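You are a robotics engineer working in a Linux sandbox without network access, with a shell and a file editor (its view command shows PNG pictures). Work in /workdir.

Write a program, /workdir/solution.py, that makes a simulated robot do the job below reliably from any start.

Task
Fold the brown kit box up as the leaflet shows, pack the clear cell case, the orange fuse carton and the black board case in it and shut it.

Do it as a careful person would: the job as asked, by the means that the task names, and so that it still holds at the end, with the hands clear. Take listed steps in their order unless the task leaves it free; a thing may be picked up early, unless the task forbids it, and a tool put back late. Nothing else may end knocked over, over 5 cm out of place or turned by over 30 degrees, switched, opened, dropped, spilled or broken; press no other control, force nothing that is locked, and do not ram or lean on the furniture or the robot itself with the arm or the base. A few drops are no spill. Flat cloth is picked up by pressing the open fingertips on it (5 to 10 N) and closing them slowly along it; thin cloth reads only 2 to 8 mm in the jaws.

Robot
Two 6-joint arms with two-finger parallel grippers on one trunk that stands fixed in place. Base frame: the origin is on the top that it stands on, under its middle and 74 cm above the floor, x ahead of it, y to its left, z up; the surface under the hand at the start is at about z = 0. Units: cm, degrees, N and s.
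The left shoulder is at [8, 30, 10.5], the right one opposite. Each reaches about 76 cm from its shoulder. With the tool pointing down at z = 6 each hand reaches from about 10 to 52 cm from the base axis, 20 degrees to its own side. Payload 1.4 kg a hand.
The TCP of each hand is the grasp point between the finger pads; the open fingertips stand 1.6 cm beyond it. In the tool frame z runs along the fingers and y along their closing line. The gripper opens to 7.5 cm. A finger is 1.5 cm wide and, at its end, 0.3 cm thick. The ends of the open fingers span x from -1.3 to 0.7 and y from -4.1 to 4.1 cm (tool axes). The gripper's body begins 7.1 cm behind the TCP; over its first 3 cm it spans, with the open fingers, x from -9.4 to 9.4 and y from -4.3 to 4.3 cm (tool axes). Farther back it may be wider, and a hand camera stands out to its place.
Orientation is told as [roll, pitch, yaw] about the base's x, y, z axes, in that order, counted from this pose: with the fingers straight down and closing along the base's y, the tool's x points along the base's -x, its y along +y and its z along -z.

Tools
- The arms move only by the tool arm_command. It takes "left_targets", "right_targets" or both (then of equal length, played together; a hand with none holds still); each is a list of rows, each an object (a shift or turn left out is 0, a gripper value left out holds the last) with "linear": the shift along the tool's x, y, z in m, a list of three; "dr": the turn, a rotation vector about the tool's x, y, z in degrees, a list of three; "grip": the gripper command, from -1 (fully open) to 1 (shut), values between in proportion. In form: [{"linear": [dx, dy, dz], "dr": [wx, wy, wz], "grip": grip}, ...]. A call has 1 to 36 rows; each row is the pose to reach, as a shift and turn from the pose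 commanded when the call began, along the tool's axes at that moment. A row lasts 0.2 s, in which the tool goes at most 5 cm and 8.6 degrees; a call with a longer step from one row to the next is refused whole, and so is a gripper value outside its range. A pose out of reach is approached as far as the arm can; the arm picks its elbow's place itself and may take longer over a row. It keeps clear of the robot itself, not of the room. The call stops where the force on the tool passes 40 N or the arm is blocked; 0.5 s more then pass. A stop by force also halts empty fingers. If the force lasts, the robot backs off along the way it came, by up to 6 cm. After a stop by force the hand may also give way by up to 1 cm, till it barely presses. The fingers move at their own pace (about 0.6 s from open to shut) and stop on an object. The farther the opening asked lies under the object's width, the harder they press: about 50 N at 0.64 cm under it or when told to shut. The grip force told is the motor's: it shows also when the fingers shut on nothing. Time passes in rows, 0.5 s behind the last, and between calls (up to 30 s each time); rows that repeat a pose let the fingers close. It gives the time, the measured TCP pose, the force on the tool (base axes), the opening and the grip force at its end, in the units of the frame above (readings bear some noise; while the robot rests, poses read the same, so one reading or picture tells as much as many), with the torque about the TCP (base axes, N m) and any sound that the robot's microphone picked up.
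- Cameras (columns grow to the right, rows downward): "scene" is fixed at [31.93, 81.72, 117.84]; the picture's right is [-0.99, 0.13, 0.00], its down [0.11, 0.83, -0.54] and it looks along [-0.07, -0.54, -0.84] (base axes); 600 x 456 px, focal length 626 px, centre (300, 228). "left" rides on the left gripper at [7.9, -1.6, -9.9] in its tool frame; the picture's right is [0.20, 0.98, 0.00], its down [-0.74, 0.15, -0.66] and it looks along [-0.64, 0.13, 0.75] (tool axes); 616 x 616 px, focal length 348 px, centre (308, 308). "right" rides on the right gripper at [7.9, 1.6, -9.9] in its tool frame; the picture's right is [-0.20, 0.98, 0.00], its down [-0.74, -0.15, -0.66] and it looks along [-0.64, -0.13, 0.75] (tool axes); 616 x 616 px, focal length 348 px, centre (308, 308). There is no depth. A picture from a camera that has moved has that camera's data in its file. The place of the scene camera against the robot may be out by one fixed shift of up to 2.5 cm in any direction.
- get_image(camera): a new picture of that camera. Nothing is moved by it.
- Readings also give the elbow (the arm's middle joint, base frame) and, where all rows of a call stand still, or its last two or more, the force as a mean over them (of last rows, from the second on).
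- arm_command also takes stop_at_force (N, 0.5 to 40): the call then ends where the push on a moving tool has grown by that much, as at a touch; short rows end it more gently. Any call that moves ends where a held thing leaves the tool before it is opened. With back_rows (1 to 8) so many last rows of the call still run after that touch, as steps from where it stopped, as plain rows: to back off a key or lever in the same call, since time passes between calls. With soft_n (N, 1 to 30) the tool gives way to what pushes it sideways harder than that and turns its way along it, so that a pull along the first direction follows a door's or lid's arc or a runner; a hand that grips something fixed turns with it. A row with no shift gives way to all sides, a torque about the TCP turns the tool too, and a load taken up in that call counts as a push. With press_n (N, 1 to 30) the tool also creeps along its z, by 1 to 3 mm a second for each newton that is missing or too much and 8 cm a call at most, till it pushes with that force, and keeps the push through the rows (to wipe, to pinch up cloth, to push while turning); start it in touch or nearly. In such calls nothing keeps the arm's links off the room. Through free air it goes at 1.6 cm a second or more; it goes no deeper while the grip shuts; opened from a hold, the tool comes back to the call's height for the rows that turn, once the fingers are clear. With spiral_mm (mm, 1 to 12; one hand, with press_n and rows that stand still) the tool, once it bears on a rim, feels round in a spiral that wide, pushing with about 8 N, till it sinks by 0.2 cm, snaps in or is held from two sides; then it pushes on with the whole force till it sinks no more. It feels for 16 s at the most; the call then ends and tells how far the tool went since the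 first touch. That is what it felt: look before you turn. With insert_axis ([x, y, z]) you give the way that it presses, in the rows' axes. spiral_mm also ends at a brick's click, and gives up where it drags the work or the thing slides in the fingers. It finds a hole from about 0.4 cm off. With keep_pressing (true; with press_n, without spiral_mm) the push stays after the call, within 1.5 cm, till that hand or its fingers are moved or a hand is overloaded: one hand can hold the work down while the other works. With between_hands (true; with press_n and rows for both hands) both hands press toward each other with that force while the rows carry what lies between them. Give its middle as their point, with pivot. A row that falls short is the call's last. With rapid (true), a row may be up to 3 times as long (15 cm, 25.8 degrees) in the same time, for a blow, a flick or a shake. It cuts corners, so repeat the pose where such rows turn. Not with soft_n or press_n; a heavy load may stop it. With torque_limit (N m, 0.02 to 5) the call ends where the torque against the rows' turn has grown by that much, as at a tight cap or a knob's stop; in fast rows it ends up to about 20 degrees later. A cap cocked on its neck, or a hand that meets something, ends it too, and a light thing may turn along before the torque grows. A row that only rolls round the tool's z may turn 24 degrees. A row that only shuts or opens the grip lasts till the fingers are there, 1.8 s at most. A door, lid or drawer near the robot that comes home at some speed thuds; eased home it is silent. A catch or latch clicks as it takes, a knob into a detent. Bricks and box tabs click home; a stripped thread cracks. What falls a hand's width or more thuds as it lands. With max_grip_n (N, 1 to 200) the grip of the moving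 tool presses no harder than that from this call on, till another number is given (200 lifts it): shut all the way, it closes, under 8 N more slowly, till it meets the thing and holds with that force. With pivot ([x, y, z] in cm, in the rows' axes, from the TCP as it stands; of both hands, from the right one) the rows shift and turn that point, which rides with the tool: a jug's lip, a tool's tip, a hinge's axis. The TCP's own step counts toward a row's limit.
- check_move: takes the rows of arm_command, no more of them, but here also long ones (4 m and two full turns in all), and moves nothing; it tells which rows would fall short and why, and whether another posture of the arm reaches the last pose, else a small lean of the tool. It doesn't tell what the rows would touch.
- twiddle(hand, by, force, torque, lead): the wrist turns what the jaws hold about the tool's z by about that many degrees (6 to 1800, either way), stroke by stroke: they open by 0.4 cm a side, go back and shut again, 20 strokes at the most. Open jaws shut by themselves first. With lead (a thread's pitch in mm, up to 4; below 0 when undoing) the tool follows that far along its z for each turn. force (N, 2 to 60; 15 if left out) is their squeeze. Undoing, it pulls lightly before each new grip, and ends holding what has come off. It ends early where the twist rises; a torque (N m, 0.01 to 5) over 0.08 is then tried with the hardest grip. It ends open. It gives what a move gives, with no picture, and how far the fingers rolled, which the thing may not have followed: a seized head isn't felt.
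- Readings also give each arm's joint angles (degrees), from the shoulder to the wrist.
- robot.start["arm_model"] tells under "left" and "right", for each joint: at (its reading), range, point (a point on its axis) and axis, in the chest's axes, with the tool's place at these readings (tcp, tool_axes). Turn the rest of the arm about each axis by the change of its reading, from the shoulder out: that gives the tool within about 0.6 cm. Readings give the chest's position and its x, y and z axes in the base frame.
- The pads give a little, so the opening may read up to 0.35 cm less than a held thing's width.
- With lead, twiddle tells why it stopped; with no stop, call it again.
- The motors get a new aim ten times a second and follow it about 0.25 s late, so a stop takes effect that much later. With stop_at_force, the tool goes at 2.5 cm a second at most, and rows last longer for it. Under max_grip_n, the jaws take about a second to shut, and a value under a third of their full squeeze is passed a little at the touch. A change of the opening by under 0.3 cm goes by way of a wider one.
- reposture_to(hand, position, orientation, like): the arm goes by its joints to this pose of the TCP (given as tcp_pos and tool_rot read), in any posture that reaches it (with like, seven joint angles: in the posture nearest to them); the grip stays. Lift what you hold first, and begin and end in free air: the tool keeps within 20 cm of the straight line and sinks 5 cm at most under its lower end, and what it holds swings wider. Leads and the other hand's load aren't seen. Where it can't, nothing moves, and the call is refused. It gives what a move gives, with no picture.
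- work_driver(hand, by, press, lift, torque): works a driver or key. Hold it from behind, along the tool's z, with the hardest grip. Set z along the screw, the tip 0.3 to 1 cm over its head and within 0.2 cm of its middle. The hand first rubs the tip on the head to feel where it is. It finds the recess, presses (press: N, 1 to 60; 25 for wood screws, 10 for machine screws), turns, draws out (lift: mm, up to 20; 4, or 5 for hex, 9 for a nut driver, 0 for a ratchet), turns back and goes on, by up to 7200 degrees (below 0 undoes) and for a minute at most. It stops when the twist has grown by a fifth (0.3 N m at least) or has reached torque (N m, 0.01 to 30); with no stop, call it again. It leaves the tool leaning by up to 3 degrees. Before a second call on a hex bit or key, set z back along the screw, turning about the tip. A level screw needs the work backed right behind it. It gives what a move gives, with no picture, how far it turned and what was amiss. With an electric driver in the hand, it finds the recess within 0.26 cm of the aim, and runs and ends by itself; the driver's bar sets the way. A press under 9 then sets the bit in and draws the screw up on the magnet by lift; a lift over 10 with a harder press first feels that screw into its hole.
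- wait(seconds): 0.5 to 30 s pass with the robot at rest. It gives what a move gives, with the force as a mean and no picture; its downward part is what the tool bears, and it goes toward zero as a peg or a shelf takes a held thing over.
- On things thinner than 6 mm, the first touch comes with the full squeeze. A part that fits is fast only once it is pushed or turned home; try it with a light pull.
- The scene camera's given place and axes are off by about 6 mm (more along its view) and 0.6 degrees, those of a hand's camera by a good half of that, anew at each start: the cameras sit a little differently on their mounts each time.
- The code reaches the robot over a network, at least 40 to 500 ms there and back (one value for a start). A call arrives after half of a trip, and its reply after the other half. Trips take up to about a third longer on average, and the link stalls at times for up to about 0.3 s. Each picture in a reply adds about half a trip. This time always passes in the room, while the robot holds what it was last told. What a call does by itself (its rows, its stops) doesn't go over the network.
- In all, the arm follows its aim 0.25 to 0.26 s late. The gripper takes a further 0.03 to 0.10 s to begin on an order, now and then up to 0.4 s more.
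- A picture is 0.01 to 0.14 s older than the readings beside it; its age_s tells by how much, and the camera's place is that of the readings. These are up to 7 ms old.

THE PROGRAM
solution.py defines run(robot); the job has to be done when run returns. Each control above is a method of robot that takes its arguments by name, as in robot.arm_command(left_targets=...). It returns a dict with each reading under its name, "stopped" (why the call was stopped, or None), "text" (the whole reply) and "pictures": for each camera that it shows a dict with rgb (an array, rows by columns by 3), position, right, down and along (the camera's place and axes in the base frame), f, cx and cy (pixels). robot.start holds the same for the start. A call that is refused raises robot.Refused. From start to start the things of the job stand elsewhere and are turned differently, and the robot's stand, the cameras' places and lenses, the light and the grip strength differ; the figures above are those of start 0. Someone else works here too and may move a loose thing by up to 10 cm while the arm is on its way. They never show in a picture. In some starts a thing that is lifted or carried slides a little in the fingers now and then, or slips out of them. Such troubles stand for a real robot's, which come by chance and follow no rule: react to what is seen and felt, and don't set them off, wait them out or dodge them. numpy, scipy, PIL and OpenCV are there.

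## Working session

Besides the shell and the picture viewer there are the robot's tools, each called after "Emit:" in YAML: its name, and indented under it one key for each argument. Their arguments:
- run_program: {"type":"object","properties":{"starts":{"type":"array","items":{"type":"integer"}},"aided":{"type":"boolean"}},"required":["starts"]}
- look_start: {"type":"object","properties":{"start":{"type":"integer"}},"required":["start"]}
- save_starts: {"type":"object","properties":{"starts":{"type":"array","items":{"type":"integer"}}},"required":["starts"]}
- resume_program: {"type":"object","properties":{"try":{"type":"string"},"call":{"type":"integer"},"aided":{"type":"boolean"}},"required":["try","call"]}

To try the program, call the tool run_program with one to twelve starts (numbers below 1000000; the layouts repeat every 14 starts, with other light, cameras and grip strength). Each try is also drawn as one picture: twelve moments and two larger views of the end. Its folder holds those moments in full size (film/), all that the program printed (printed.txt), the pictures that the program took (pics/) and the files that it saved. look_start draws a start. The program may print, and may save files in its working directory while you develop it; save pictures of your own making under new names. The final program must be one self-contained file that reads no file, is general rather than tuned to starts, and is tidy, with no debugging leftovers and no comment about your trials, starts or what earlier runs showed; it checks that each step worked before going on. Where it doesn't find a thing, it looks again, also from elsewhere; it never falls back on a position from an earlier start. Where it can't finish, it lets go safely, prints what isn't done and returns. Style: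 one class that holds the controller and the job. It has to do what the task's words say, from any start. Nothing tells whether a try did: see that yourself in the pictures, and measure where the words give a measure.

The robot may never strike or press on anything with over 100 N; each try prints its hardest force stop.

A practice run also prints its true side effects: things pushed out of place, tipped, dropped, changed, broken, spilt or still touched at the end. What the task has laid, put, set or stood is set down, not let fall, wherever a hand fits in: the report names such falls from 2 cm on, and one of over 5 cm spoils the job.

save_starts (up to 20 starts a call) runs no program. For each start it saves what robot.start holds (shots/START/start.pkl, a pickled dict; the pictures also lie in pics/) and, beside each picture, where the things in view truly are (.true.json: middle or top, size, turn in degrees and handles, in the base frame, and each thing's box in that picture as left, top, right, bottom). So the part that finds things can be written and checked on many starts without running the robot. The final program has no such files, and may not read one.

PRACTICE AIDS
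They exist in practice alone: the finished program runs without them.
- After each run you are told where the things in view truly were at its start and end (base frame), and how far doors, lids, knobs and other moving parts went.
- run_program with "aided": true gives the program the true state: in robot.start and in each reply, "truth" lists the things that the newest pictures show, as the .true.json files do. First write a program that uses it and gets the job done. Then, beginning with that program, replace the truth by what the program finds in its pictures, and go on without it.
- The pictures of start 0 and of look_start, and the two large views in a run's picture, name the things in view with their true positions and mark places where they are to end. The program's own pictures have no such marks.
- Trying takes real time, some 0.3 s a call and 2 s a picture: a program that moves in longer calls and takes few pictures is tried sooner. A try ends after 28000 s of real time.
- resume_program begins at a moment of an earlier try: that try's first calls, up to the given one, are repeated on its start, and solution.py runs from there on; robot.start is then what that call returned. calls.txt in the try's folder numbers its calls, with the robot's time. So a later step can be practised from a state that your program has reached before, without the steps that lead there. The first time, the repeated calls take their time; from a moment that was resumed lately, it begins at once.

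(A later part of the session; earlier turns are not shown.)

```bash
cd /workdir; ls runs | grep 077; for k in 1 5 2 6; do echo "=== $k"; awk '/STEP 20/{f=1} f' runs/077_start$k/log.txt | grep -v "see \|item \|station\|slide\|shift" | cut -c1-230 | head -24; done
```

```text
077_start0
077_start1
077_start10
077_start11
077_start12
077_start13
077_start2
077_start3
077_start5
077_start6
077_start7
077_start9
=== 1
#942 t1901 STEP 20 shut shut_lid cpu71 pics155
#961 t1939 PLAN shut [  21.2   13.5 -159.1] 1.3 left [17.3 -4.5 13.1] [ 0.2  0.3 -0.9] -1 hold[-2.5  6.   2.6][-0.  -0.6 -0.8] hold[ 7.2 -4.6  1.9][-0.4 -0.4 -0.8]
#967 t1954   take r [-2.4  5.8  3.5] e[ 0.1 -0.2 -0.1] F[1. 1. 2.] w0.0 | 
#968 t1956   take r [-2.3  6.   2.5] e[ 0.2 -0.  -0.1] F[ 0.  1. 14.] w0.0 | 
#972 t1963   take l [17.1 -4.4 13. ] e[-0.1  0.1 -0. ] F[-0.  0.  2.] w6.8 | 
#973 t1965   behind l [16.6 -4.4  8.6] e[-0.2  0.1  0.5] F[2. 2. 4.] w6.8 | back=45
#975 t1971   draw l [-2.6 -4.5 10.7] e[ 0.4 -0.  -0.1] F[-4.  2.  6.] w6.8 | LW=104 lid=38 back=91
#976 t1974   shut_lid r [-5.9  7.5  6.9] e[ 0.1  0.3 -0.3] F[ 9.  1. -3.] w0.0 | LW=103
#981 t1982   swing f5 l [-4.6 -4.8  9. ] e[ 0.6 -0.3 -0.5] F[-3.  2.  3.] w6.8 | lid=61
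#984 t1994   shut_lid r [ 7.4 -4.5  1.6] e[ 0.2  0.1 -0.3] F[3. 4. 0.] w0.0 | 
#985 t1997   cradle l [-3.8 -4.8  8.6] e[-0.2 -0.3 -0.3] F[ 4. -2. -2.] w3.6 | lid=66 flap=70 box[  22.2   13.5 -161. ]
#986 t1998   shut_lid l [-2.7 -4.8  8.4] e[ 0.7 -0.3 -0.2] F[-1.  2.  1.] w3.4 r [ 6.8 -4.6  1.9] e[-0.3  0.  -0.1] F[ 5.  0. -0.] w0.0 | lid=71 flap=99 back=84
#987 t1999   shut_lid l [-3.  -4.8  7.9] e[ 0.5 -0.3 -0.1] F[ 1. -1.  0.] w2.8 r [ 6.9 -4.6  1.9] e[-0.3  0.  -0.1] F[ 5.  2. -0.] w0.0 | LBE=89 lid=73 flap=107
#988 t2001   shut_lid l [-3.3 -4.8  6.9] e[ 0.6 -0.3 -0.1] F[-2.  1.  4.] w2.8 r [ 6.8 -4.6  1.9] e[-0.3  0.  -0.1] F[5. 1. 0.] w0.0 | lid=78
#989 t2002   shut_lid l [-3.5 -4.8  6.1] e[ 0.6 -0.3 -0.2] F[-2.  0.  4.] w2.8 r [ 6.8 -4.6  1.9] e[-0.3  0.  -0.1] F[5. 2. 0.] w0.0 | lid=81
#990 t2004   shut_lid l [-3.8 -4.8  5.1] e[ 0.6 -0.3 -0.3] F[-2. -2.  2.] w2.8 r [ 6.8 -4.6  1.9] e[-0.4  0.  -0.1] F[5. 1. 0.] w0.0 | lid=87 flap=104 back=86
#991 t2005   press l [-4.  -4.9  5. ] e[ 0.8 -0.4 -0.2] F[-2. -1.  1.] w3.6 r [ 7.1 -4.7  1.8] e[-0.  -0.1 -0.1] F[ 1.  2. -0.] w0.1 | flap=92
#992 t2008   press l [-4.4 -4.9  4.4] e[ 0.9 -0.4 -0.1] F[-1.  1. 10.] w4.4 | lid=96 flap=84 box[  22.6   13.9 -163. ]
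#993 t2009   shut_lid r [ 8.3 -4.4  4.8] e[ 0.1  0.2 -0.3] F[-1.  0. -3.] w0.1 | 
#1002 t2029 SAW back 90/87±1.4 lid 89/96±1.4 flap 88/84±6.2 | 
#1003 t2034 END cpu76 pics161 
=== 5
#856 t1601 STEP 20 shut shut_lid cpu59 pics145
#876 t1645 PLAN shut [  21.    13.9 -160. ] 1.0 left [16.8 -4.5 13.7] [ 0.   0.3 -1. ] -1 hold[-2.5  6.   2.6][-0.  -0.6 -0.8] hold[ 6.9 -4.6  2. ][-0.4 -0.4 -0.8]
#882 t1659   take r [-2.5  6.1  3.7] e[-0.   0.1  0.1] F[-0.  1.  1.] w0.0 | 
#883 t1661   take r [-2.6  6.2  2.3] e[-0.1  0.2 -0.3] F[ 3.  4. 12.] w0.0 | 
#888 t1671   take l [16.8 -4.3 13.8] e[-0.1  0.2  0.1] F[1. 2. 2.] w6.8 | 
#889 t1672   behind l [16.3 -4.5  9.1] e[-0.   0.   0.4] F[5. 3. 4.] w6.8 | 
#891 t1678   draw l [-2.9 -4.6 10.9] e[ 0.3 -0.1 -0.2] F[3. 1. 4.] w6.8 | back=91 lid=39
#892 t1680   shut_lid r [-5.8  7.2  7. ] e[ 0.2 -0.1 -0.2] F[12.  2. -3.] w0.0 | 
#897 t1689   swing f6 l [-4.8 -4.8  9. ] e[ 0.4 -0.3 -0.5] F[-4.  2.  4.] w6.8 | RBE=90 lid=60
#901 t1704   shut_lid r [ 6.9 -4.5  1.9] e[-0.1  0.  -0.2] F[ 3.  5. -1.] w0.0 | 
#902 t1706   cradle l [-3.7 -4.7  8.6] e[-0.1 -0.2 -0.4] F[ 2.  0. -1.] w3.6 | back=88 lid=65 flap=79 box[  21.4   14.3 -162. ]
#903 t1707   shut_lid l [-2.7 -4.8  8.2] e[ 0.8 -0.3 -0.3] F[-3.  0.  2.] w3.4 r [ 6.4 -4.5  2. ] e[-0.5  0.1 -0.1] F[5. 2. 1.] w0.0 | back=84 lid=69 flap=110
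#904 t1708   shut_lid l [-2.6 -4.9  7.7] e[ 0.9 -0.4 -0.3] F[ 1. -0. -0.] w2.8 r [ 6.4 -4.5  2. ] e[-0.5  0.1 -0.1] F[6. 1. 1.] w0.0 | lid=71 flap=124
#905 t1710   shut_lid l [-2.8 -4.9  7.1] e[ 1.1 -0.4  0. ] F[-2.  1.  4.] w2.8 r [ 6.4 -4.5  2. ] e[-0.6  0.1 -0.1] F[5. 2. 0.] w0.0 | lid=74
#906 t1711   shut_lid l [-3.1 -4.9  6.2] e[ 1.  -0.4  0. ] F[-1.  0.  3.] w2.8 r [ 6.4 -4.5  2. ] e[-0.6  0.1 -0. ] F[4. 2. 1.] w0.0 | lid=79
#907 t1712   shut_lid l [-3.4 -4.9  5.5] e[ 1.  -0.4  0.1] F[-3.  3.  4.] w2.8 r [ 6.4 -4.5  2. ] e[-0.6  0.1 -0. ] F[4. 1. 1.] w0.0 | lid=83
#908 t1714   press l [-4.3 -4.7  4.9] e[ 0.5 -0.2 -0.2] F[-4.  2.  1.] w3.6 r [ 6.7 -4.7  1.9] e[-0.3 -0.1 -0.1] F[0. 0. 1.] w0.0 | back=86 lid=86 flap=94
#909 t1716   press l [-4.8 -4.8  4.3] e[ 0.6 -0.3 -0.1] F[-2. -0.  9.] w4.4 | inner=98 back=90 lid=94 flap=86 box[  21.8   14.5 -164. ]
#910 t1717   shut_lid r [ 7.8 -4.3  4.6] e[-0.2  0.2 -0.6] F[ 0.  4. -5.] w0.0 | 
#919 t1738 SAW back 87/87±0.8 lid 91/93±0.9 flap 88/86±6.2 | back=87
#920 t1742 END cpu73 pics151 
=== 2
#984 t1876 STEP 20 shut shut_lid cpu84 pics162
#1007 t1934   search scene True [  20.9   13.5 -160. ] err [-0.7 -0.2 -0. ]
#1007 t1934 PLAN shut [  20.9   13.5 -160. ] 0.4 left [16.8 -4.5 13.7] [ 0.   0.3 -1. ] -1 hold[-2.5  6.   2.6][-0.  -0.6 -0.8] hold[ 7.2 -4.5  2. ][-0.3 -0.2 -0.9]
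#1012 t1944   take r [-2.4  6.   3.8] e[ 0.1 -0.   0.2] F[-0. -0.  2.] w0.1 | 
#1013 t1946   take r [-2.4  6.2  2.5] e[ 0.1  0.2 -0.1] F[ 0.  0. 15.] w0.0 | 
#1017 t1953   take l [16.7 -4.5 13.5] e[-0.1 -0.  -0.2] F[2. 1. 1.] w6.8 | 
#1018 t1954   behind l [16.3 -4.5  8.8] e[-0.   0.   0.1] F[3. 3. 4.] w6.8 | 
#1020 t1961   draw l [-2.8 -4.5 10.9] e[ 0.3 -0.  -0.2] F[2. 1. 5.] w6.8 | back=91 LW=106 lid=37
#1021 t1963   shut_lid r [-5.9  7.3  7.2] e[0.1 0.1 0. ] F[ 9.  3. -2.] w0.1 | LW=102
#1027 t1973   swing f5 l [-4.6 -5.   9.1] e[ 0.6 -0.5 -0.5] F[-3.  2.  4.] w6.8 | lid=59
#1030 t1982   shut_lid r [ 7.2 -4.4  2. ] e[-0.   0.2 -0.1] F[ 2.  5. -1.] w0.1 | 
#1031 t1984   cradle l [-3.8 -4.9  8.5] e[-0.1 -0.4 -0.4] F[ 2. -1. -1.] w3.7 | back=87 lid=66 flap=80 box[  21.7   13.8 -161. ]
#1032 t1986   shut_lid l [-2.6 -5.   8.3] e[ 0.9 -0.5 -0.2] F[ 0. -1. -1.] w3.2 r [ 6.6 -4.4  2.1] e[-0.6  0.2  0.1] F[5. 1. 1.] w0.0 | LBE=90 back=82 lid=68 flap=116
#1033 t1987   shut_lid l [-2.2 -5.   7.8] e[ 1.3 -0.5 -0.2] F[ 2. -0. -0.] w3.1 r [ 6.6 -4.4  2.1] e[-0.6  0.2  0.1] F[ 6. -0.  1.] w0.0 | flap=128
#1034 t1989   shut_lid l [-2.3 -5.   7.1] e[ 1.6 -0.5  0.1] F[ 0. -1.  2.] w3.1 r [ 6.5 -4.4  2.1] e[-0.7  0.2  0.1] F[ 5.  2. -1.] w0.0 | back=86 flap=134
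#1035 t1991   shut_lid l [-2.  -5.   6.7] e[ 2.1 -0.5  0.5] F[-1. -0.  3.] w3.1 r [ 6.6 -4.4  2.1] e[-0.6  0.2  0.1] F[5. 2. 1.] w0.0 | back=84 lid=72 flap=139
#1036 t1993   shut_lid l [-2.  -5.1  6.1] e[ 2.3 -0.6  0.8] F[-1. -1.  7.] w2.9 r [ 6.6 -4.4  2.1] e[-0.6  0.2  0.1] F[4. 3. 0.] w0.0 | lid=76 flap=144
#1037 t1994   press l [-3.4 -5.   5.6] e[ 1.3 -0.5  0.4] F[-1.  1.  4.] w3.6 r [ 6.9 -4.6  2.1] e[-0.2 -0.1  0. ] F[ 1.  5. -0.] w0.1 | back=91 flap=128
#1038 t1996   press l [-4.4 -5.1  4.3] e[ 1.  -0.6 -0.2] F[-2.  2. 11.] w4.3 | lid=93 flap=88
#1039 t1997   shut_lid r [ 8.3 -4.5  4.8] e[ 0.1  0.1 -0.4] F[-1.  1. -4.] w0.1 | 
#1052 t2027 SAW back 55/53±1.6 lid 54/55±1.6 flap 75/82±4.3 | back=53 lid=55 flap=82
#1052 t2027 PLAN shut [  21.2   13.9 -161. ] 0.4 left [ 6.4 -4.5 17.4] [-0.2  0.3 -1. ] -1 hold[-2.5  6.   2.6][-0.  -0.6 -0.8] hold[ 6.9 -4.6  2. ][-0.4 -0.4 -0.8]
#1058 t2049   take r [-2.5  6.   3.9] e[ 0.  -0.   0.3] F[-1.  0.  2.] w0.1 | 
#1059 t2051   take r [-2.4  6.1  2.5] e[ 0.1  0.1 -0.1] F[-1.  1. 14.] w0.0 | 
=== 6
#953 t1886 STEP 20 shut shut_lid cpu71 pics166
#965 t1917 PLAN shut [ 16.   -0.4 -15.5] 0.9 left [17.3  4.5 13.1] [ 0.2 -0.5 -0.8] 1 hold[-2.5 -6.   2.5][ 0.   0.6 -0.8] hold[7.3 4.6 2. ][-0.3  0.5 -0.8]
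#970 t1930   take r [-2.5 -6.   3.6] e[-0.  -0.   0.1] F[-1. -1.  2.] w0.0 | 
#971 t1932   take r [-3.  -6.5  1.9] e[-0.5 -0.5 -0.6] F[-4. -1. 15.] w0.0 | 
#976 t1941   take l [17.5  4.5 12.9] e[ 0.3 -0.  -0.1] F[ 4. -1.  1.] w6.8 | 
#977 t1943   behind l [17.   4.5  8.1] e[ 0.2 -0.   0. ] F[-2.  2. -0.] w6.8 | back=41
#979 t1949   draw l [-3.   4.7 10.1] e[ 0.1  0.2 -0.6] F[ 2. -2. -0.] w6.8 | back=91 RW=106 lid=42
#980 t1952   shut_lid r [-5.9 -7.4  6.9] e[ 0.1 -0.2 -0.2] F[ 5. -3. -3.] w0.0 | LBE=90 RW=102
#986 t1966   swing f2 l [-5.  5.  9.] e[ 0.3  0.5 -0.5] F[-5.  2. -3.] w6.8 | lid=62
#988 t1972   shut_lid r [7.3 4.5 1.8] e[ 0.  -0.1 -0.3] F[ 6.  6. -1.] w0.0 | 
#989 t1974   cradle l [-4.   4.8  8.6] e[-0.3  0.3 -0.3] F[ 0. -1.  2.] w3.6 | back=88 lid=68 flap=58 box[ 16.1   0.  -13. ]
#990 t1976   shut_lid l [-3.3  4.5  8.7] e[ 0.2 -0.   0.1] F[-2. -1.  5.] w3.2 r [6.7 4.6 1.9] e[-0.6 -0.  -0.1] F[ 5.  3. -2.] w0.0 | back=84 RBE=89 lid=76 flap=66
#991 t1977   shut_lid l [-3.6  4.5  8. ] e[-0.1 -0.  -0. ] F[ 0. -3.  6.] w3.4 r [6.7 4.6 1.9] e[-0.6 -0.  -0.1] F[ 5.  3. -1.] w0.0 | lid=79 flap=64
#992 t1979   shut_lid l [-4.   4.5  7.2] e[-0.1 -0.   0.1] F[-2. -1.  6.] w2.8 r [6.7 4.6 1.9] e[-0.6 -0.  -0.1] F[ 6.  3. -1.] w0.0 | lid=82
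#993 t1980   shut_lid l [-4.   4.5  7.2] e[ 0.1 -0.   1. ] F[-4.  3. 10.] w2.8 r [6.7 4.6 1.9] e[-0.6 -0.  -0.1] F[ 6.  1. -2.] w0.0 | 
#994 t1982   shut_lid l [-4.1  4.5  6.9] e[ 0.2 -0.   1.5] F[-6.  1. 12.] w2.8 r [6.7 4.6 1.9] e[-0.6 -0.1 -0.1] F[ 5.  1. -0.] w0.0 | flap=61
#995 t1983   press l [-4.2  4.6  5.7] e[0.5 0.1 0.6] F[-1.  3.  8.] w3.6 r [7.1 4.6 1.7] e[-0.2 -0.  -0.3] F[ 1.  0. -1.] w0.0 | back=86 lid=89 flap=30
#996 t1985   press l [-4.8  4.7  5. ] e[0.6 0.2 0.6] F[-3.  3. 13.] w4.4 | back=88 flap=2
#997 t1986   shut_lid r [8.2 4.6 5. ] e[-0.1 -0.  -0.2] F[-2.  0. -2.] w0.0 | 
#1009 t2012 SAW back 56/52±1.2 lid 51/54±1.5 flap 75/20±6.2 | LBE=88 back=52 lid=54 flap=20
#1009 t2012 PLAN shut [ 16.1  -0.1 -13.9] 0.9 left [ 7.6  4.5 15.7] [ 0.3 -0.5 -0.8] 1 hold[-2.5 -6.   2.5][ 0.   0.6 -0.8] hold[7.3 4.6 2. ][-0.3  0.5 -0.8]
#1015 t2039   take r [-2.4 -6.2  3.5] e[ 0.1 -0.2 -0. ] F[-2. -2.  4.] w0.0 | 
#1016 t2041   take r [-3.  -6.5  1.9] e[-0.5 -0.5 -0.6] F[-1. -3. 13.] w0.0 | 
#1020 t2049   take l [ 7.7  4.6 15.9] e[0.1 0.1 0.2] F[ 3. -3.  5.] w6.8 | back=50 lid=62
```

```bash
cd /workdir; sed -n 1,192p src/00_head.py | grep -n "^def \|^[A-Z_, ]* = " | cut -c1-200; cat /tmp/w.py
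```

```text
16:X, Y, Z = np.eye(3)
17:HANDS = ('left', 'right')
18:SIDE = {'left': 1, 'right': -1}
19:OTHER = {'left': 'right', 'right': 'left'}
22:JOINTS = [0, 1, 3, 4, 5, 6]
23:LIMITS = np.array([[-148, -88, 2, -88, 2, -118], [173, 118, 175, 88, 178, 118]], float)
24:STIFFNESS = np.array([80, 80, 80, 10, 10, 10.])          # N m per radian
25:FRICTION = np.array([.25, .65, .4, .55, .5, .45])         # degrees that a moving joint trails its aim
26:SWING = np.array([1, 1, 1, .6, .6, .4])                   # how much a degree of each joint moves the hand
27:DOWN = np.diag([-1., 1, -1])
28:TIP = np.array([0, 0, 1.6])
29:OPEN = 7.5
30:SLACK = .3                                                # play between the motors' readings and loaded fingertips
31:HOVER = 3.2 * Z
32:PARKED = np.array([0, -42, 95, 78, 90, 0.])
33:SHORT_ROW = r'(left|right) hand out of reach.*?row (\d+).*?short by ([\d.]+) cm'
36:BALLS = np.array([
44:BULK = BALLS[:, 4] + np.r_[0, .9, .7, .3, .4, 1.8, 1.4, .8, 1.1, 1.2, .6, np.zeros(10), .6, .6, np.zeros(4)]      # toward the other arm
45:FEET = np.array([(6, 30 * s + y, 2.6) for s in (1, -1) for y in (-7.3, -3.6, 3.6, 7.3)])      # balls round the arms' base plates
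46:WRIST, CAMERA, FINGERS = 9, 17, 19                        # first ball of each group
52:def vec(*values):
56:def unit(v):
60:def cos(degrees):
64:def sin(degrees):
68:def wrap(degrees):
72:def heading(degrees):
76:def apply(R, v):
80:def inverse(R):
84:def about(axis, degrees):
86:    K = np.cross(np.eye(3), axis)
91:def spin(rotation_vector):
96:def spin_of(R):
100:def tool_axes(along, closing):
107:def links(hand, q):
110:    R = [about(Z, -side * q[..., 0])]
120:def joint_angles(hand, tcp, axes):
125:    M = about(Z, -azimuth) @ axes @ DOWN
140:def within_limits(q):
145:def joint_lines(hand, p, R):
152:def joint_torques(hand, p, R, point, force):
158:def weight_torques(hand, q):
169:def balls(hand, q, width):
179:def gaps(a, radii_a, b, radii_b):
185:def block(middle, yaw, size, slope=0.):
187:    R = about(Z, yaw)
import re,glob
for k in (0,1,2,3,5,6,7,9,10,11,12,13):
    L=open(f'runs/077_start{k}/log.txt').read().split('\n')
    cur=None
    for l in L:
        t=re.sub(r'^#\d+ t\d+ +','',l)
        if t.startswith('PLAN') :
            cur=None
            if 'wing' in t:
                m=re.match(r'PLAN (\w+) wing (\[.*?\]) (\S+) (\w+) (\[.*?\]) (\[.*?\]) \S+ hold(\[.*?\])',t)
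                cur=[f'{k:2d} {m[1][0]}W {m[4][0]} z{re.sub(" +"," ",m[6])}']; print(); print(cur[0],end=' ')
        elif cur:
            h=cur[0].split()[2]
            if t.startswith('under'):
                m=re.match(r'under \w \[(.*?)\] e\[(.*?)\]',t); print('U',m[1].split()[1:],m[2].split()[1:],end=' ')
            elif t.startswith('meet'):
                m=re.findall(r' \w \[(.*?)\] e\[(.*?)\]',t); print('M',m[1][0].split()[1:],re.findall(r'[LR]W=\d+',t),'mv' if 'box' in t else '',end=' ')
            elif t.startswith('sweep'): print(t.split()[1],re.findall(r'[LR]W=(\d+)',t),end=' ')
            elif t.startswith('SAW'): print(t.split('|')[0][4:].split('back')[0],'b',re.findall(r'back (\d+/\d+)',t),end=' ')
            elif t.startswith('!'): print('!!',end=' ')
```

```bash
cd /workdir; for k in 1 2 3 5 6 7 9 10 12; do echo "=== $k"; awk '/STEP 15/{f=1} /STEP 16/{f=0} f' runs/077_start$k/log.txt | grep "PLAN\|sweep\|meet\|SAW\|!" | sed -E 's/^#[0-9]+ t([0-9]+) +/\1 /; s/ +/ /g' | cut -c1-170 | head -7; done
```

```text
=== 1
1555 PLAN flap [ 22.3 15.8 -105.5] 1.9 right [26.9 0. 5.9] [-0.6 0. -0.8] 0 hold[15.6 0. 0.3][ 0.4 -0. -0.9]
1583 meet l [15.3 -0.6 -0.3] e[-0.3 -0.6 -0.6] F[-3. 2. 27.] w0.0 r [24.4 0.1 -0. ] e[ 0.3 0.1 -0.5] F[ 6. -2. 1.] w0.0 | flap=32 tilt17 z2.0
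1588 sweep f8 r [22.7 0. 1.5] e[ 0.2 0. -0.4] F[14. -2. -6.] w0.0 | flap=79 tilt17 z2.0
1594 sweep f11 r [16.1 -0.3 5. ] e[-5.9 -0.3 3. ] F[ 1. 0. -2.] w0.0 | flap=65 tilt17 z2.0
1617 SAW flap 59/56±1.1 back 20/20±0.9 | back=20 box[ 23.5 16.8 -105. ]
=== 2
1473 PLAN flap [ 22.3 15.6 -105.8] 1.9 right [26.9 -0.5 6.1] [-0.6 -0.3 -0.8] 0 hold[15.6 0. 0.3][ 0.4 -0. -0.9]
1493 ! ['stopped in row 11 (right hand): the force on the tool passed its limit at 40 N (the readings are from after the stop); the commanded pose is now the m'] [-0.2, 0
1521 SAW flap 2/0±1.7 back 17/18±0.4 | 
1521 PLAN flap [ 22.3 15.8 -105.2] 1.9 right [26.9 -0.5 6.1] [-0.6 -0.3 -0.8] 0 hold[15.6 0. 0.3][ 0.4 -0. -0.9]
1545 meet l [15.1 -0.3 -0.2] e[-0.5 -0.3 -0.5] F[-3. 1. 25.] w0.0 r [24.3 -0.6 0.4] e[ 0.2 -0.1 -0.3] F[ 5. -0. -0.] w0.0 | lid=0 flap=44 tilt18 z2.1
1549 sweep f7 r [22.7 -0.5 1.4] e[ 0.2 -0.5 -0.5] F[12. -4. -5.] w0.0 | flap=81 tilt18 z2.1
1557 ! ['stopped in row 1 (right hand): the arm was blocked (hand on something outside); the commanded pose is now the measured one'] [-0.3, 0.5, 2.9] [-1.4, -2.9, 0.1]
=== 3
1427 PLAN flap [ 21.9 16. -104.3] 1.9 right [26.9 3.5 6.1] [-0.6 0.3 -0.8] 0 hold[15.6 3. 0.3][ 0.4 0.2 -0.9]
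1451 meet l [15.5 2.2 -0.4] e[-0.1 -0.8 -0.7] F[-1. 2. 24.] w0.0 r [24.4 3.7 0.3] e[ 0.3 0.2 -0.3] F[ 4. 2. -2.] w0.0 | flap=37 box[ 22.9 15.4 -104. ] tilt17 z2.0
1455 sweep f7 r [22.6 3.7 1.6] e[ 0.1 0.6 -0.2] F[10. 1. -4.] w0.0 | flap=80 tilt17 z2.0
1462 sweep f8 r [17.1 3.5 4.8] e[-4.9 0.5 2.8] F[-2. 2. 1.] w0.0 | flap=66 tilt17 z2.0
1484 SAW flap 101/58±3.9 back 24/20±0.7 | back=20 flap=58 box[ 23.2 17.8 -104. ]
=== 5
1288 PLAN flap [ 22.2 16. -105.3] 1.9 right [26.9 0. 5.9] [-0.6 0. -0.8] 0 hold[15.6 0. 0.3][ 0.4 -0. -0.9]
1304 ! ['stopped in row 12 (right hand): the force on the tool passed its limit at 40 N (the readings are from after the stop); the commanded pose is now the m'] [1.0, -0
1327 SAW flap 2/0±1.6 back 14/15±0.4 | 
1327 PLAN flap [ 22. 16.1 -104.9] 1.9 right [26.9 -0.5 6.1] [-0.6 -0.3 -0.8] 0 hold[15.6 0. 0.3][ 0.4 -0. -0.9]
1353 meet l [15.2 -0.1 -0.2] e[-0.4 -0.1 -0.5] F[-2. -0. 24.] w0.0 r [24.4 -0.5 0.3] e[ 0.3 0.1 -0.4] F[ 4. -2. -2.] w0.0 | lid=0 flap=43 tilt15 z1.8
1357 sweep f7 r [22.8 -0.5 1.4] e[ 0.3 -0.5 -0.5] F[10. -2. -4.] w0.0 | flap=81 tilt15 z1.8
1364 sweep f15 r [17.8 0.4 3.6] e[-4.2 0.5 1.6] F[ 0. -1. -5.] w0.0 | flap=102 tilt15 z1.8
=== 6
1308 PLAN flap [ 22. 15.8 -104.8] 1.7 right [26.9 3.5 6.1] [-0.6 0.3 -0.8] 0 hold[17.1 3. 0.3][ 0.5 0.3 -0.8]
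1332 meet l [16.5 3.1 -0.4] e[-0.6 0.1 -0.7] F[-3. 3. 24.] w0.0 r [24.4 3.7 0.2] e[ 0.3 0.1 -0.4] F[ 7. -0. -3.] w0.0 | lid=0 flap=49 box[ 22.2 15.3 -104. ] tilt17 z2.0
1336 sweep f7 r [23. 3.8 1.2] e[ 0.5 0.8 -0.7] F[10. 2. -7.] w0.0 | flap=82 tilt17 z2.0
1342 ! ['stopped in row 1 (right hand): the arm was blocked (hand on something outside); the commanded pose is now the measured one'] [0.1, 1.1, 2.4] [-0.2, 0.9, 1.3]
1374 SAW flap 51/50±1.8 back 16/17±0.4 | flap=50 box[ 21.3 17.3 -101. ]
1374 PLAN flap [ 21.4 17.1 -101.7] 1.9 right [26.9 -3.5 6.1] [-0.6 -0.3 -0.8] 0 hold[15.6 -3. 0.3][ 0.4 -0. -0.9]
1399 meet l [15.2 -3. -0.3] e[-0.4 0. -0.6] F[-4. 2. 26.] w0.0 r [23.5 -3.4 0.8] e[-0.7 0.1 0.2] F[ 3. 0. -3.] w0.0 | flap=63 box[ 21.3 16.9 -101. ] tilt17 z2.1
=== 7
1352 PLAN flap [ 21.8 15.8 -104. ] 1.9 right [26.9 3.5 6.1] [-0.6 0.3 -0.8] 0 hold[15.6 3. 0.3][ 0.4 -0. -0.9]
1376 meet l [15.2 2.7 -0.2] e[-0.4 -0.3 -0.5] F[-3. 2. 26.] w0.0 r [24.4 3.3 0.2] e[ 0.3 -0.2 -0.5] F[ 5. -2. -3.] w0.1 | flap=36 tilt17 z2.0
1381 sweep f8 r [22.5 3.3 1.5] e[-0. 0.3 -0.3] F[ 9. 2. -3.] w0.1 | flap=83 tilt17 z2.0
1389 sweep f12 r [15.8 3.8 5.5] e[-6.1 0.8 3.5] F[-2. 2. -0.] w0.1 | flap=67 tilt17 z2.0
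1408 SAW flap 52/58±1.5 back 23/20±1.3 | back=20 box[ 23. 16.6 -103. ]
1408 PLAN flap [ 21.8 16.4 -103. ] 1.9 right [26.9 3.5 6.1] [-0.6 0.3 -0.8] 0 hold[15.6 3. 0.3][ 0.4 -0. -0.9]
1438 meet l [15.4 2.7 -0.3] e[-0.3 -0.3 -0.6] F[-3. 0. 24.] w0.0 r [23.5 3.7 1. ] e[-0.6 0.2 0.4] F[ 3. -0. -2.] w0.0 | back=19 flap=62 tilt19 z2.2
=== 9
1357 PLAN flap [ 22.7 -16. 106.4] 1.8 left [26.9 -3.5 6.1] [-0.6 -0.3 -0.8] 0 hold[17.1 -3. 0.3][ 0.4 -0.2 -0.9]
1382 meet r [16.5 -2.7 -0.5] e[-0.6 0.3 -0.8] F[-3. -1. 25.] w0.0 l [24.2 -3.5 0.4] e[ 0.1 0. -0.2] F[ 8. -2. 0.] w0.0 | lid=0 flap=46 box[ 21.9 -15.4 105. ] tilt17 z2.0
1387 sweep f6 l [22.8 -3.6 1.3] e[ 0.2 -0.5 -0.6] F[12. -2. -6.] w0.0 | flap=80 tilt17 z2.0
1392 ! ['stopped in row 1 (left hand): the arm was blocked (hand on something outside); the commanded pose is now the measured one'] [-0.8, 0.2, 0.3] [-1.8, -1.9, 3.0]
1417 SAW flap 71/48±1.5 back 13/17±1.2 | flap=48 box[ 21.9 -16.2 104. ]
=== 10
1141 PLAN flap [ 22.1 -15.8 105.2] 1.7 left [26.9 -3.5 6.1] [-0.6 -0.3 -0.8] 0 hold[15.6 -3. 0.3][ 0.4 -0.2 -0.9]
1165 meet r [15.4 -2. -0.4] e[-0.2 1. -0.7] F[ 0. -2. 25.] w0.0 l [24.3 -3.4 0.4] e[ 0.2 0.1 -0.3] F[ 5. 2. -2.] w0.0 | lid=0 flap=43 tilt17 z2.1
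1170 sweep f6 l [22.8 -3.4 1.4] e[ 0.3 -0.4 -0.5] F[10. -2. -6.] w0.0 | flap=80 tilt17 z2.1
1178 sweep f16 l [15.1 -3.5 5.8] e[-6.9 -0.5 3.8] F[ 4. -0. -3.] w0.0 | flap=69 tilt17 z2.1
1197 SAW flap 55/59±1.0 back 21/20±0.7 | back=20 flap=59 box[ 23.4 -16.8 106. ]
1197 PLAN flap [ 22.5 -17.2 105.9] 1.9 left [26.9 3. 5.9] [-0.6 0. -0.8] 0 hold[15.6 3. 0.3][ 0.4 -0. -0.9]
1226 meet r [15.3 4. -0.1] e[-0.3 1. -0.4] F[-3. 0. 28.] w0.0 l [23.2 2.9 0.9] e[-0.9 -0.1 0.5] F[ 3. 1. -1.] w0.0 | back=19 flap=62 box[ 23.3 -16.4 106. ] tilt19 z2.2
=== 12
1146 PLAN flap [ 22.2 15.8 -105.3] 1.9 right [26.9 -0.5 6.1] [-0.6 -0.3 -0.8] 0 hold[15.6 0. 0.3][ 0.4 -0. -0.9]
1173 meet l [15.2 -0.1 -0.2] e[-0.4 -0.1 -0.5] F[-4. 0. 24.] w0.0 r [24.3 -0.5 0.2] e[ 0.2 0.1 -0.4] F[ 3. 2. -2.] w0.0 | lid=0 flap=41 box[ 22.2 15.4 -105. ] tilt17 z2.0
1176 sweep f7 r [22.7 -0.4 1.4] e[ 0.2 -0.4 -0.5] F[13. -4. -5.] w0.0 | flap=81 tilt17 z2.0
1182 sweep f14 r [21.5 -0.2 1.6] e[-0.5 -0.2 -0.4] F[ 8. -2. -1.] w0.0 | flap=125 tilt17 z2.0
1204 SAW flap 78/60±1.3 back 22/20±1.0 | back=20 flap=60 box[ 22.7 17.2 -104. ]
```

```bash
cd /workdir; for k in 0 1 2 3 5 6 7 9 10 11 12 13; do awk '/STEP 13/{f=1} /STEP 15/{f=0} f' runs/077_start$k/log.txt | python3 -c "
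import sys,re
for l in sys.stdin:
    t=re.sub(r' +',' ',re.sub(r'^#\d+ t\d+ +','',l.strip())).replace('[ ','[')
    if t.startswith('PLAN') and 'wing' in t:
        m=re.match(r'PLAN (\w+) wing (\[.*?\]) (\S+) (\w+) (\[.*?\]) (\[.*?\])',t); print(); print($k,m[1][0],m[4][0],m[6],end=' ')
    elif t.startswith('meet'):
        m=re.findall(r' \w \[(.*?)\] e\[(.*?)\]',t); print('M',m[1][0].split()[1:],m[1][1].split()[1:],re.findall(r'[LR]W=(\d+)',t),end=' ')
    elif t.startswith('sweep'):
        m=re.findall(r' \w \[(.*?)\] e\[(.*?)\]',t); print(t.split()[1],'z',m[0][0].split()[2],'e',m[0][1].split()[1:],re.findall(r'[LR]W=(\d+)',t),end=' ')
" | tr -d "'" ; done | grep -v '^$' | cut -c1-170 | head -48
```

```text
0 l l [0.3 -0.6 -0.8] M [10.9, 0.5] [0.2, -0.1] [24, 2] f7 z 2.4 e [-0.8, 0.6] [91] f14 z 0.8 e [-0.5, -0.5] [172] 
0 r r [-0.3 0.6 -0.8] M [-11., 0.3] [-0.3, -0.4] [14] f8 z 0.4 e [-1.8, -1.5] [] f16 z 0.1 e [-3.9, -1.2] [11] 
0 r r [-0. 0.6 -0.8] M [-10.9, 0.1] [-0.2, -0.3] [22] f7 z 2.2 e [0.5, 0.3] [86] f9 z 0.7 e [0.6, -0.5] [164] 
1 l l [0.3 -0.6 -0.8] M [10.6, 0.6] [-0.1, -0.1] [30] f6 z 2.1 e [-0.4, 0.2] [79] f14 z 0.8 e [-0.5, -0.5] [172] 
1 r r [-0.3 0.6 -0.8] M [-10.9, 0.2] [-0.3, -0.4] [12] f8 z 0.5 e [-1.6, -1.4] [13] f16 z 0. e [-3.8, -1.2] [9] 
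1 r r [-0.3 0.6 -0.8] M [-11., 0.3] [-0.3, -0.4] [20] f8 z 0.7 e [-1.6, -1.1] [28] f16 z 0. e [-4., -1.2] [19] 
1 r r [-0.3 0.6 -0.8] M [-10.8, 0.7] [-0.1, 0.1] [21] f7 z 1. e [-1.5, -0.8] [25] f16 z 0. e [-3.8, -1.2] [10] 
1 r r [-0.3 0.6 -0.8] M [-10.8, 0.6] [-0.1, -0.1] [21] f7 z 1. e [-1.4, -0.8] [28] f16 z 0. e [-3.8, -1.3] [13] 
1 r r [-0.3 0.6 -0.8] M [-11., 0.5] [-0.3, -0.1] [24] f8 z 2.5 e [0.5, 0.6] [83] f9 z 0.9 e [0.8, -0.4] [166] 
2 l l [-0. -0.6 -0.8] M [10.8, 0.3] [0.1, -0.2] [23, 2] f7 z 2.2 e [-0.6, 0.4] [88] f14 z 0.6 e [-0.2, -0.7] [172] 
2 r r [-0. 0.6 -0.8] M [-10.9, 0.2] [-0.2, -0.3] [18] f8 z 0.3 e [-1.7, -1.5] [20] f16 z -0.2 e [-4.1, -1.4] [16] 
2 r r [-0.3 0.6 -0.8] M [-10.7, 0.3] [-0.1, -0.3] [21] f8 z 0.7 e [-1.4, -1.2] [28] f16 z -0. e [-3.9, -1.3] [20] 
2 r r [-0.3 0.6 -0.8] M [-10.7, 0.6] [-0., -0.1] [22] f7 z 0.9 e [-1.4, -1.] [26] f16 z -0. e [-3.8, -1.3] [15] 
2 r r [-0.3 0.6 -0.8] M [-10.8, 0.3] [-0.1, -0.3] [25] f8 z 1.2 e [-1.2, -0.7] [41] f10 z 0.7 e [0.4, -0.6] [168] 
2 r r [-0.3 0.6 -0.8] M [-10.1, 1.1] [0.6, 0.5] [] f1 z 2.1 e [0.3, 0.2] [] f7 z 0.7 e [0.2, -0.6] [170] 
3 l l [-0. -0.6 -0.8] M [10.4, 0.4] [-0.3, -0.] [2, 28] f6 z 2. e [-0.5, 0.1] [77] f12 z 0.7 e [-0.4, -0.5] [168] 
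3 r r [-0.3 0.6 -0.8] M [-10.8, 0.5] [-0.1, -0.2] [] f1 z 2.1 e [0.3, 0.3] [] f4 z 0.6 e [0.4, -0.6] [] 
3 r r [-0.3 0.6 -0.8] M [-10.7, 0.3] [-0.1, -0.3] [18] f7 z 0.7 e [-1.4, -1.2] [24] f16 z 0.1 e [-3.7, -1.2] [17] 
3 r r [-0.3 0.6 -0.8] M [-10.6, 0.3] [0., -0.3] [27] f6 z 2.1 e [0.6, 0.3] [80] f15 z 0.1 e [-1.2, -1.2] [88] 
3 r r [-0.3 0.6 -0.8] M [-9.9, 1.3] [0.8, 0.7] [63] f3 z 2. e [-0., 0.1] [85] f10 z 0.6 e [-0., -0.6] [172] 
5 l l [-0. -0.6 -0.8] M [10.8, 0.2] [0.1, -0.2] [2, 26] f7 z 2. e [-0.2, 0.1] [78] f12 z 0.6 e [-0.4, -0.7] [172] 
5 r r [-0.3 0.6 -0.8] M [-11.2, 0.3] [-0.6, -0.4] [12] f9 z 0.3 e [-1.9, -1.5] [] f16 z 0. e [-4.1, -1.3] [10] 
5 r r [-0.3 0.6 -0.8] M [-10.7, 0.3] [0., -0.4] [26] f7 z 1.9 e [-0.1, 0.1] [67] f13 z 0.1 e [-1.2, -1.2] [88] 
5 r r [-0. 0.6 -0.8] M [-10.1, 0.8] [0.5, 0.4] [53] f3 z 1.4 e [-0.1, -0.4] [78] f11 z 0.3 e [-0.4, -0.9] [172] 
6 l l [0.3 -0.6 -0.8] M [10.9, 0.4] [0.2, -0.3] [2, 28] f7 z 2.1 e [-0.4, 0.3] [82] f12 z 0.8 e [-0.5, -0.5] [172] 
6 r r [-0.3 0.6 -0.8] M [-10.9, 0.4] [-0.2, -0.3] [16] f8 z 0.6 e [-1.6, -1.2] [20] f16 z -0.1 e [-3.9, -1.3] [15] 
6 r r [-0.3 0.6 -0.8] M [-10.8, 0.4] [-0.1, -0.3] [28] f6 z 2.1 e [0.3, 0.2] [80] f10 z 0.6 e [0.3, -0.7] [172] 
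7 l l [0.3 -0.6 -0.8] M [10.8, 0.4] [0.1, -0.2] [29] f7 z 2.1 e [-0.5, 0.3] [85] f16 z 0.6 e [-0.1, -0.6] [172] 
7 r r [-0.3 0.6 -0.8] M [-10.7, 0.3] [-0., -0.4] [25] f6 z 2.1 e [0.7, 0.3] [82] f13 z 0. e [-1.2, -1.2] [87] 
7 r r [-0.3 0.6 -0.8] M [-10.3, 1.1] [0.4, 0.5] [55] f3 z 1.7 e [-0.2, -0.1] [80] f12 z 0.5 e [-0.3, -0.8] [172] 
9 r r [0.3 0.6 -0.8] M [-10.9, 0.4] [-0.2, -0.2] [2, 32] f6 z 2. e [0.3, 0.1] [84] f15 z 0.7 e [0.1, -0.5] [172] 
9 l l [-0.3 -0.6 -0.8] M [10.8, 0.4] [0.1, -0.2] [21] f8 z 0.7 e [1.5, -1.2] [25] f16 z 0.1 e [3.8, -1.2] [19] 
9 l l [-0.3 -0.6 -0.8] M [10.7, 0.4] [0., -0.2] [29] f7 z 2.1 e [-0.7, 0.2] [86] f11 z 0.6 e [-0.2, -0.7] [172] 
9 l l [-0.3 -0.6 -0.8] M [10., 1.1] [-0.7, 0.5] [] f1 z 2.1 e [-0.3, 0.2] [] f7 z 0.9 e [-0.7, -0.4] [171] 
10 r r [-0. 0.6 -0.8] M [-10.6, 0.4] [0.1, -0.] [2, 23] f8 z 2.3 e [0.9, 0.4] [88] f12 z 0.8 e [0.7, -0.5] [166] 
10 l l [-0.3 -0.6 -0.8] M [10.9, 0.3] [0.3, -0.3] [24] f7 z 2.3 e [-0.7, 0.4] [90] f11 z 0.8 e [-0.5, -0.5] [169] 
11 l l [-0. -0.6 -0.8] M [10.6, 0.3] [-0.1, -0.1] [26, 2] f6 z 2. e [-0.4, 0.2] [77] f13 z 0.7 e [-0.5, -0.6] [170] 
11 r r [0.3 0.6 -0.8] M [-10.5, 0.8] [0.2, 0.1] [] f1 z 2. e [0.3, 0.2] [] f4 z 0.8 e [0.4, -0.5] [] 
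11 r r [0.3 0.6 -0.8] M [-11., 0.5] [-0.3, -0.2] [] f1 z 2.1 e [0.4, 0.3] [] f3 z 0.7 e [0.2, -0.5] [] 
11 r r [0.3 0.6 -0.8] M [-10.6, 0.8] [0.1, 0.2] [] f1 z 2. e [0.3, 0.2] [] f3 z 0.7 e [0.3, -0.6] [] 
11 r r [0.3 0.6 -0.8] M [-10.8, 0.5] [-0.1, -0.1] [] f1 z 2. e [0.3, 0.2] [] f4 z 0.6 e [0.2, -0.6] [] 
11 r r [0.3 0.6 -0.8] M [-10.8, 0.4] [-0.1, -0.2] [13] f8 z 0.5 e [-1.5, -1.4] [] f16 z 0.1 e [-3.6, -1.1] [11] 
11 r r [-0. 0.6 -0.8] M [-11., 0.2] [-0.3, -0.2] [12] f8 z 0.3 e [-1.8, -1.5] [] f16 z -0.1 e [-4., -1.4] [10] 
12 l l [-0. -0.6 -0.8] M [10.6, 0.3] [-0.1, -0.2] [28, 2] f6 z 1.9 e [-0.2, 0.1] [77] f13 z 0.6 e [-0.2, -0.7] [172] 
12 r r [-0. 0.6 -0.8] M [-11., 0.1] [-0.3, -0.3] [20] f8 z 2.5 e [1.4, 0.7] [108] f9 z 0.7 e [0.5, -0.6] [164] 
13 l l [-0.3 -0.5 -0.8] M [10.9, 0.5] [-0.1, -0.1] [36, 2] f6 z 1.7 e [0., 0.] [69] f11 z 0.8 e [-0.7, -0.4] [161] 
13 r r [-0. 0.6 -0.8] M [-10.8, 0.3] [-0.1, -0.2] [11] f8 z 0.4 e [-1.6, -1.4] [] f16 z -0.2 e [-3.7, -1.4] [5] 
13 r r [0.3 0.6 -0.8] M [-10.9, 0.3] [-0.2, -0.3] [11] f8 z 0.4 e [-1.7, -1.4] [] f16 z 0. e [-3.8, -1.2] [8] 
```

```bash
cd /workdir; for k in 1 3 5 11 12; do awk '/STEP 13/{f=1} /STEP 15/{f=0} f' runs/077_start$k/log.txt | grep "PLAN\|under\|fold_wing\|meet\|sweep\| take" | head -14 | sed -E 's/^#[0-9]+ t[0-9]+ +//; s/ +/ /g; s/\[ /[/g; s/ w0\.[01]//g; s/ tilt.*//' | cut -c1-150 | grep -v "^take"; echo; done
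```

```text
STEP 13 left wing fold_wing cpu33 pics80
PLAN left wing [18.6 8.8 23.1] 1.3 left [18.8 13.5 6.1] [0.3 -0.6 -0.8] 0 hold[18.3 -2.3 0.3][0.2 0.4 -0.9]
under l [18.9 10.9 0.7] e[0.1 -0.1 0.1] F[4. 2. 2.] | 
fold_wing r [18.1 -2.3 2.7] e[-0. -0. 0.5] F[1. 1. 2.] | back=18 box[19.5 8.7 23. ]
meet r [17.6 -2.2 -0.3] e[-0.7 0.1 -0.6] F[-4. -5. 25.] l [19. 10.6 0.6] e[0.1 -0.1 -0.1] F[2. 1. -1.] | LW=30 box[19.8 8.2 23. ]
sweep f6 l [19. 8.6 2.1] e[0.6 -0.4 0.2] F[-0. 7. -1.] | LW=79
sweep f14 l [18.6 6.6 0.8] e[0.3 -0.5 -0.5] F[1. 5. 8.] | LW=172
STEP 14 right wing fold_wing cpu36 pics87
PLAN right wing [23.6 30.2 -49.6] 1.9 right [17.8 -13.5 6.1] [-0.3 0.6 -0.8] 0 hold[18.3 -0.2 0.3][0.2 -0.4 -0.9]
under r [17.9 -11.4 0.6] e[0.1 -0.2 -0.1] F[1. -5. -0.] | 

STEP 13 left wing fold_wing cpu35 pics87
PLAN left wing [18.2 11.6 15.3] 1.3 left [18.3 13.5 5.9] [-0. -0.6 -0.8] 0 hold[18.3 -2.3 0.3][0.2 0.1 -1. ]
under l [18.3 10.8 0.4] e[-0. 0.1 -0.1] F[4. 2. 1.] | 
fold_wing r [18.1 -2.2 2.8] e[0. 0.1 0.4] F[2. 2. 3.] | back=17
meet r [17.6 -2.3 -0.4] e[-0.7 0. -0.7] F[-3. -3. 25.] l [18.2 10.4 0.4] e[-0.1 -0.3 -0. ] F[4. 3. -1.] | RW=2 LW=28 box[19.2 10.9 16. ]
sweep f6 l [18.2 8.6 2. ] e[-0.1 -0.5 0.1] F[-2. 7. -4.] | LW=77
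sweep f12 l [18.2 6.6 0.7] e[-0.1 -0.4 -0.5] F[-0. 4. 8.] | LW=168
STEP 14 right wing fold_wing cpu37 pics95
PLAN right wing [23.2 30. -49.9] 2.0 right [17.8 -13.5 6.1] [-0.3 0.6 -0.8] 0 hold[18.3 2.3 0.3][0.1 -0.2 -1. ]
under r [17.8 -11.3 0.6] e[0.1 -0.1 -0.1] F[1. -5. -2.] | 

STEP 13 left wing fold_wing cpu30 pics81
PLAN left wing [15.4 8.5 22.9] 2.0 left [18.3 13.5 5.9] [-0. -0.6 -0.8] 0 hold[18.3 -2.3 0.3][0.1 0.2 -1. ]
under l [18.3 10.8 0.3] e[0. -0. -0.1] F[3. 2. -0.] | 
fold_wing r [18.2 -2.4 2.3] e[0. -0.1 0.2] F[-0. 1. 2.] | back=16
meet r [17.9 -2.3 -0.4] e[-0.4 0. -0.7] F[-5. -3. 24.] l [18.4 10.8 0.2] e[0.1 0.1 -0.2] F[2. 2. -2.] | RW=2 LW=26 box[15.6 8.7 23. ]
sweep f7 l [18.4 8.9 2. ] e[0.1 -0.2 0.1] F[-2. 9. -3.] | LW=78
sweep f12 l [18.4 6.6 0.6] e[0.1 -0.4 -0.7] F[0. 4. 6.] | LW=172
STEP 14 right wing fold_wing cpu33 pics88
PLAN right wing [23.9 31. -49. ] 2.0 right [18.8 -13.5 6.1] [-0.3 0.6 -0.8] 0 hold[19.3 2.3 0.3][0.1 -0.2 -1. ]
under r [18.9 -11.3 0.5] e[0.1 -0.2 -0.2] F[-0. -6. 0.] | 

STEP 13 left wing fold_wing cpu35 pics83
PLAN left wing [15.7 8.4 22.3] 2.0 left [19.3 13.5 5.9] [-0. -0.6 -0.8] 0 hold[19.3 -2.3 0.3][0.1 0.2 -1. ]
under l [19.3 10.5 0.6] e[0. -0.2 0.1] F[3. 2. -1.] | 
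fold_wing r [19. -2.3 2.7] e[-0.1 -0. 0.3] F[-2. -1. 2.] | back=17 box[16.1 7.8 22. ]
meet r [18.8 -2. -0.1] e[-0.5 0.3 -0.4] F[-6. -4. 21.] l [19.4 10.6 0.3] e[0.1 -0.1 -0.1] F[2. 3. -1.] | LW=26 RW=2
sweep f6 l [19.3 8.7 2. ] e[0. -0.4 0.2] F[-1. 7. -2.] | LW=77
sweep f13 l [19.3 6.6 0.7] e[0. -0.5 -0.6] F[1. 3. 7.] | LW=170
STEP 14 right wing fold_wing cpu38 pics90
PLAN right wing [23.4 30.3 -49.8] 2.0 right [18.8 -13.5 6.1] [0.3 0.6 -0.8] 0 hold[18.3 2.3 0.3][0.1 -0.2 -1. ]
under r [18.9 -11.4 0.5] e[0.1 -0.3 -0.2] F[2. -4. 0.] | 

STEP 13 left wing fold_wing cpu36 pics87
PLAN left wing [14. 10.3 22.6] 1.4 left [19.3 13.5 5.9] [-0. -0.6 -0.8] 0 hold[19.3 -2.3 0.3][0.2 0.4 -0.9]
under l [19.2 10.6 0.4] e[-0.1 -0.1 -0.1] F[3. 1. -0.] | 
fold_wing r [19.1 -2.3 3. ] e[0. -0. 0.4] F[-1. 1. 3.] | back=18 box[14.1 10.2 23. ]
meet r [18.5 -2.2 -0.4] e[-0.8 0.1 -0.7] F[-6. -5. 24.] l [19.3 10.6 0.3] e[-0. -0.1 -0.2] F[3. 5. -2.] | LW=28 RW=2 box[14.4 10. 23. ]
sweep f6 l [19.3 8.8 1.9] e[-0. -0.2 0.1] F[-2. 7. -3.] | LW=77
sweep f13 l [19.2 6.8 0.6] e[-0.1 -0.2 -0.7] F[0. 6. 8.] | LW=172
STEP 14 right wing fold_wing cpu39 pics95
PLAN right wing [23. 30. -50.] 1.7 right [18.3 -13.5 5.9] [-0. 0.6 -0.8] 0 hold[18.3 2.3 0.3][0.1 -0.2 -1. ]
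under r [18.4 -10.9 0.5] e[0.1 -0.2 0. ] F[1. -5. 2.] | 
```

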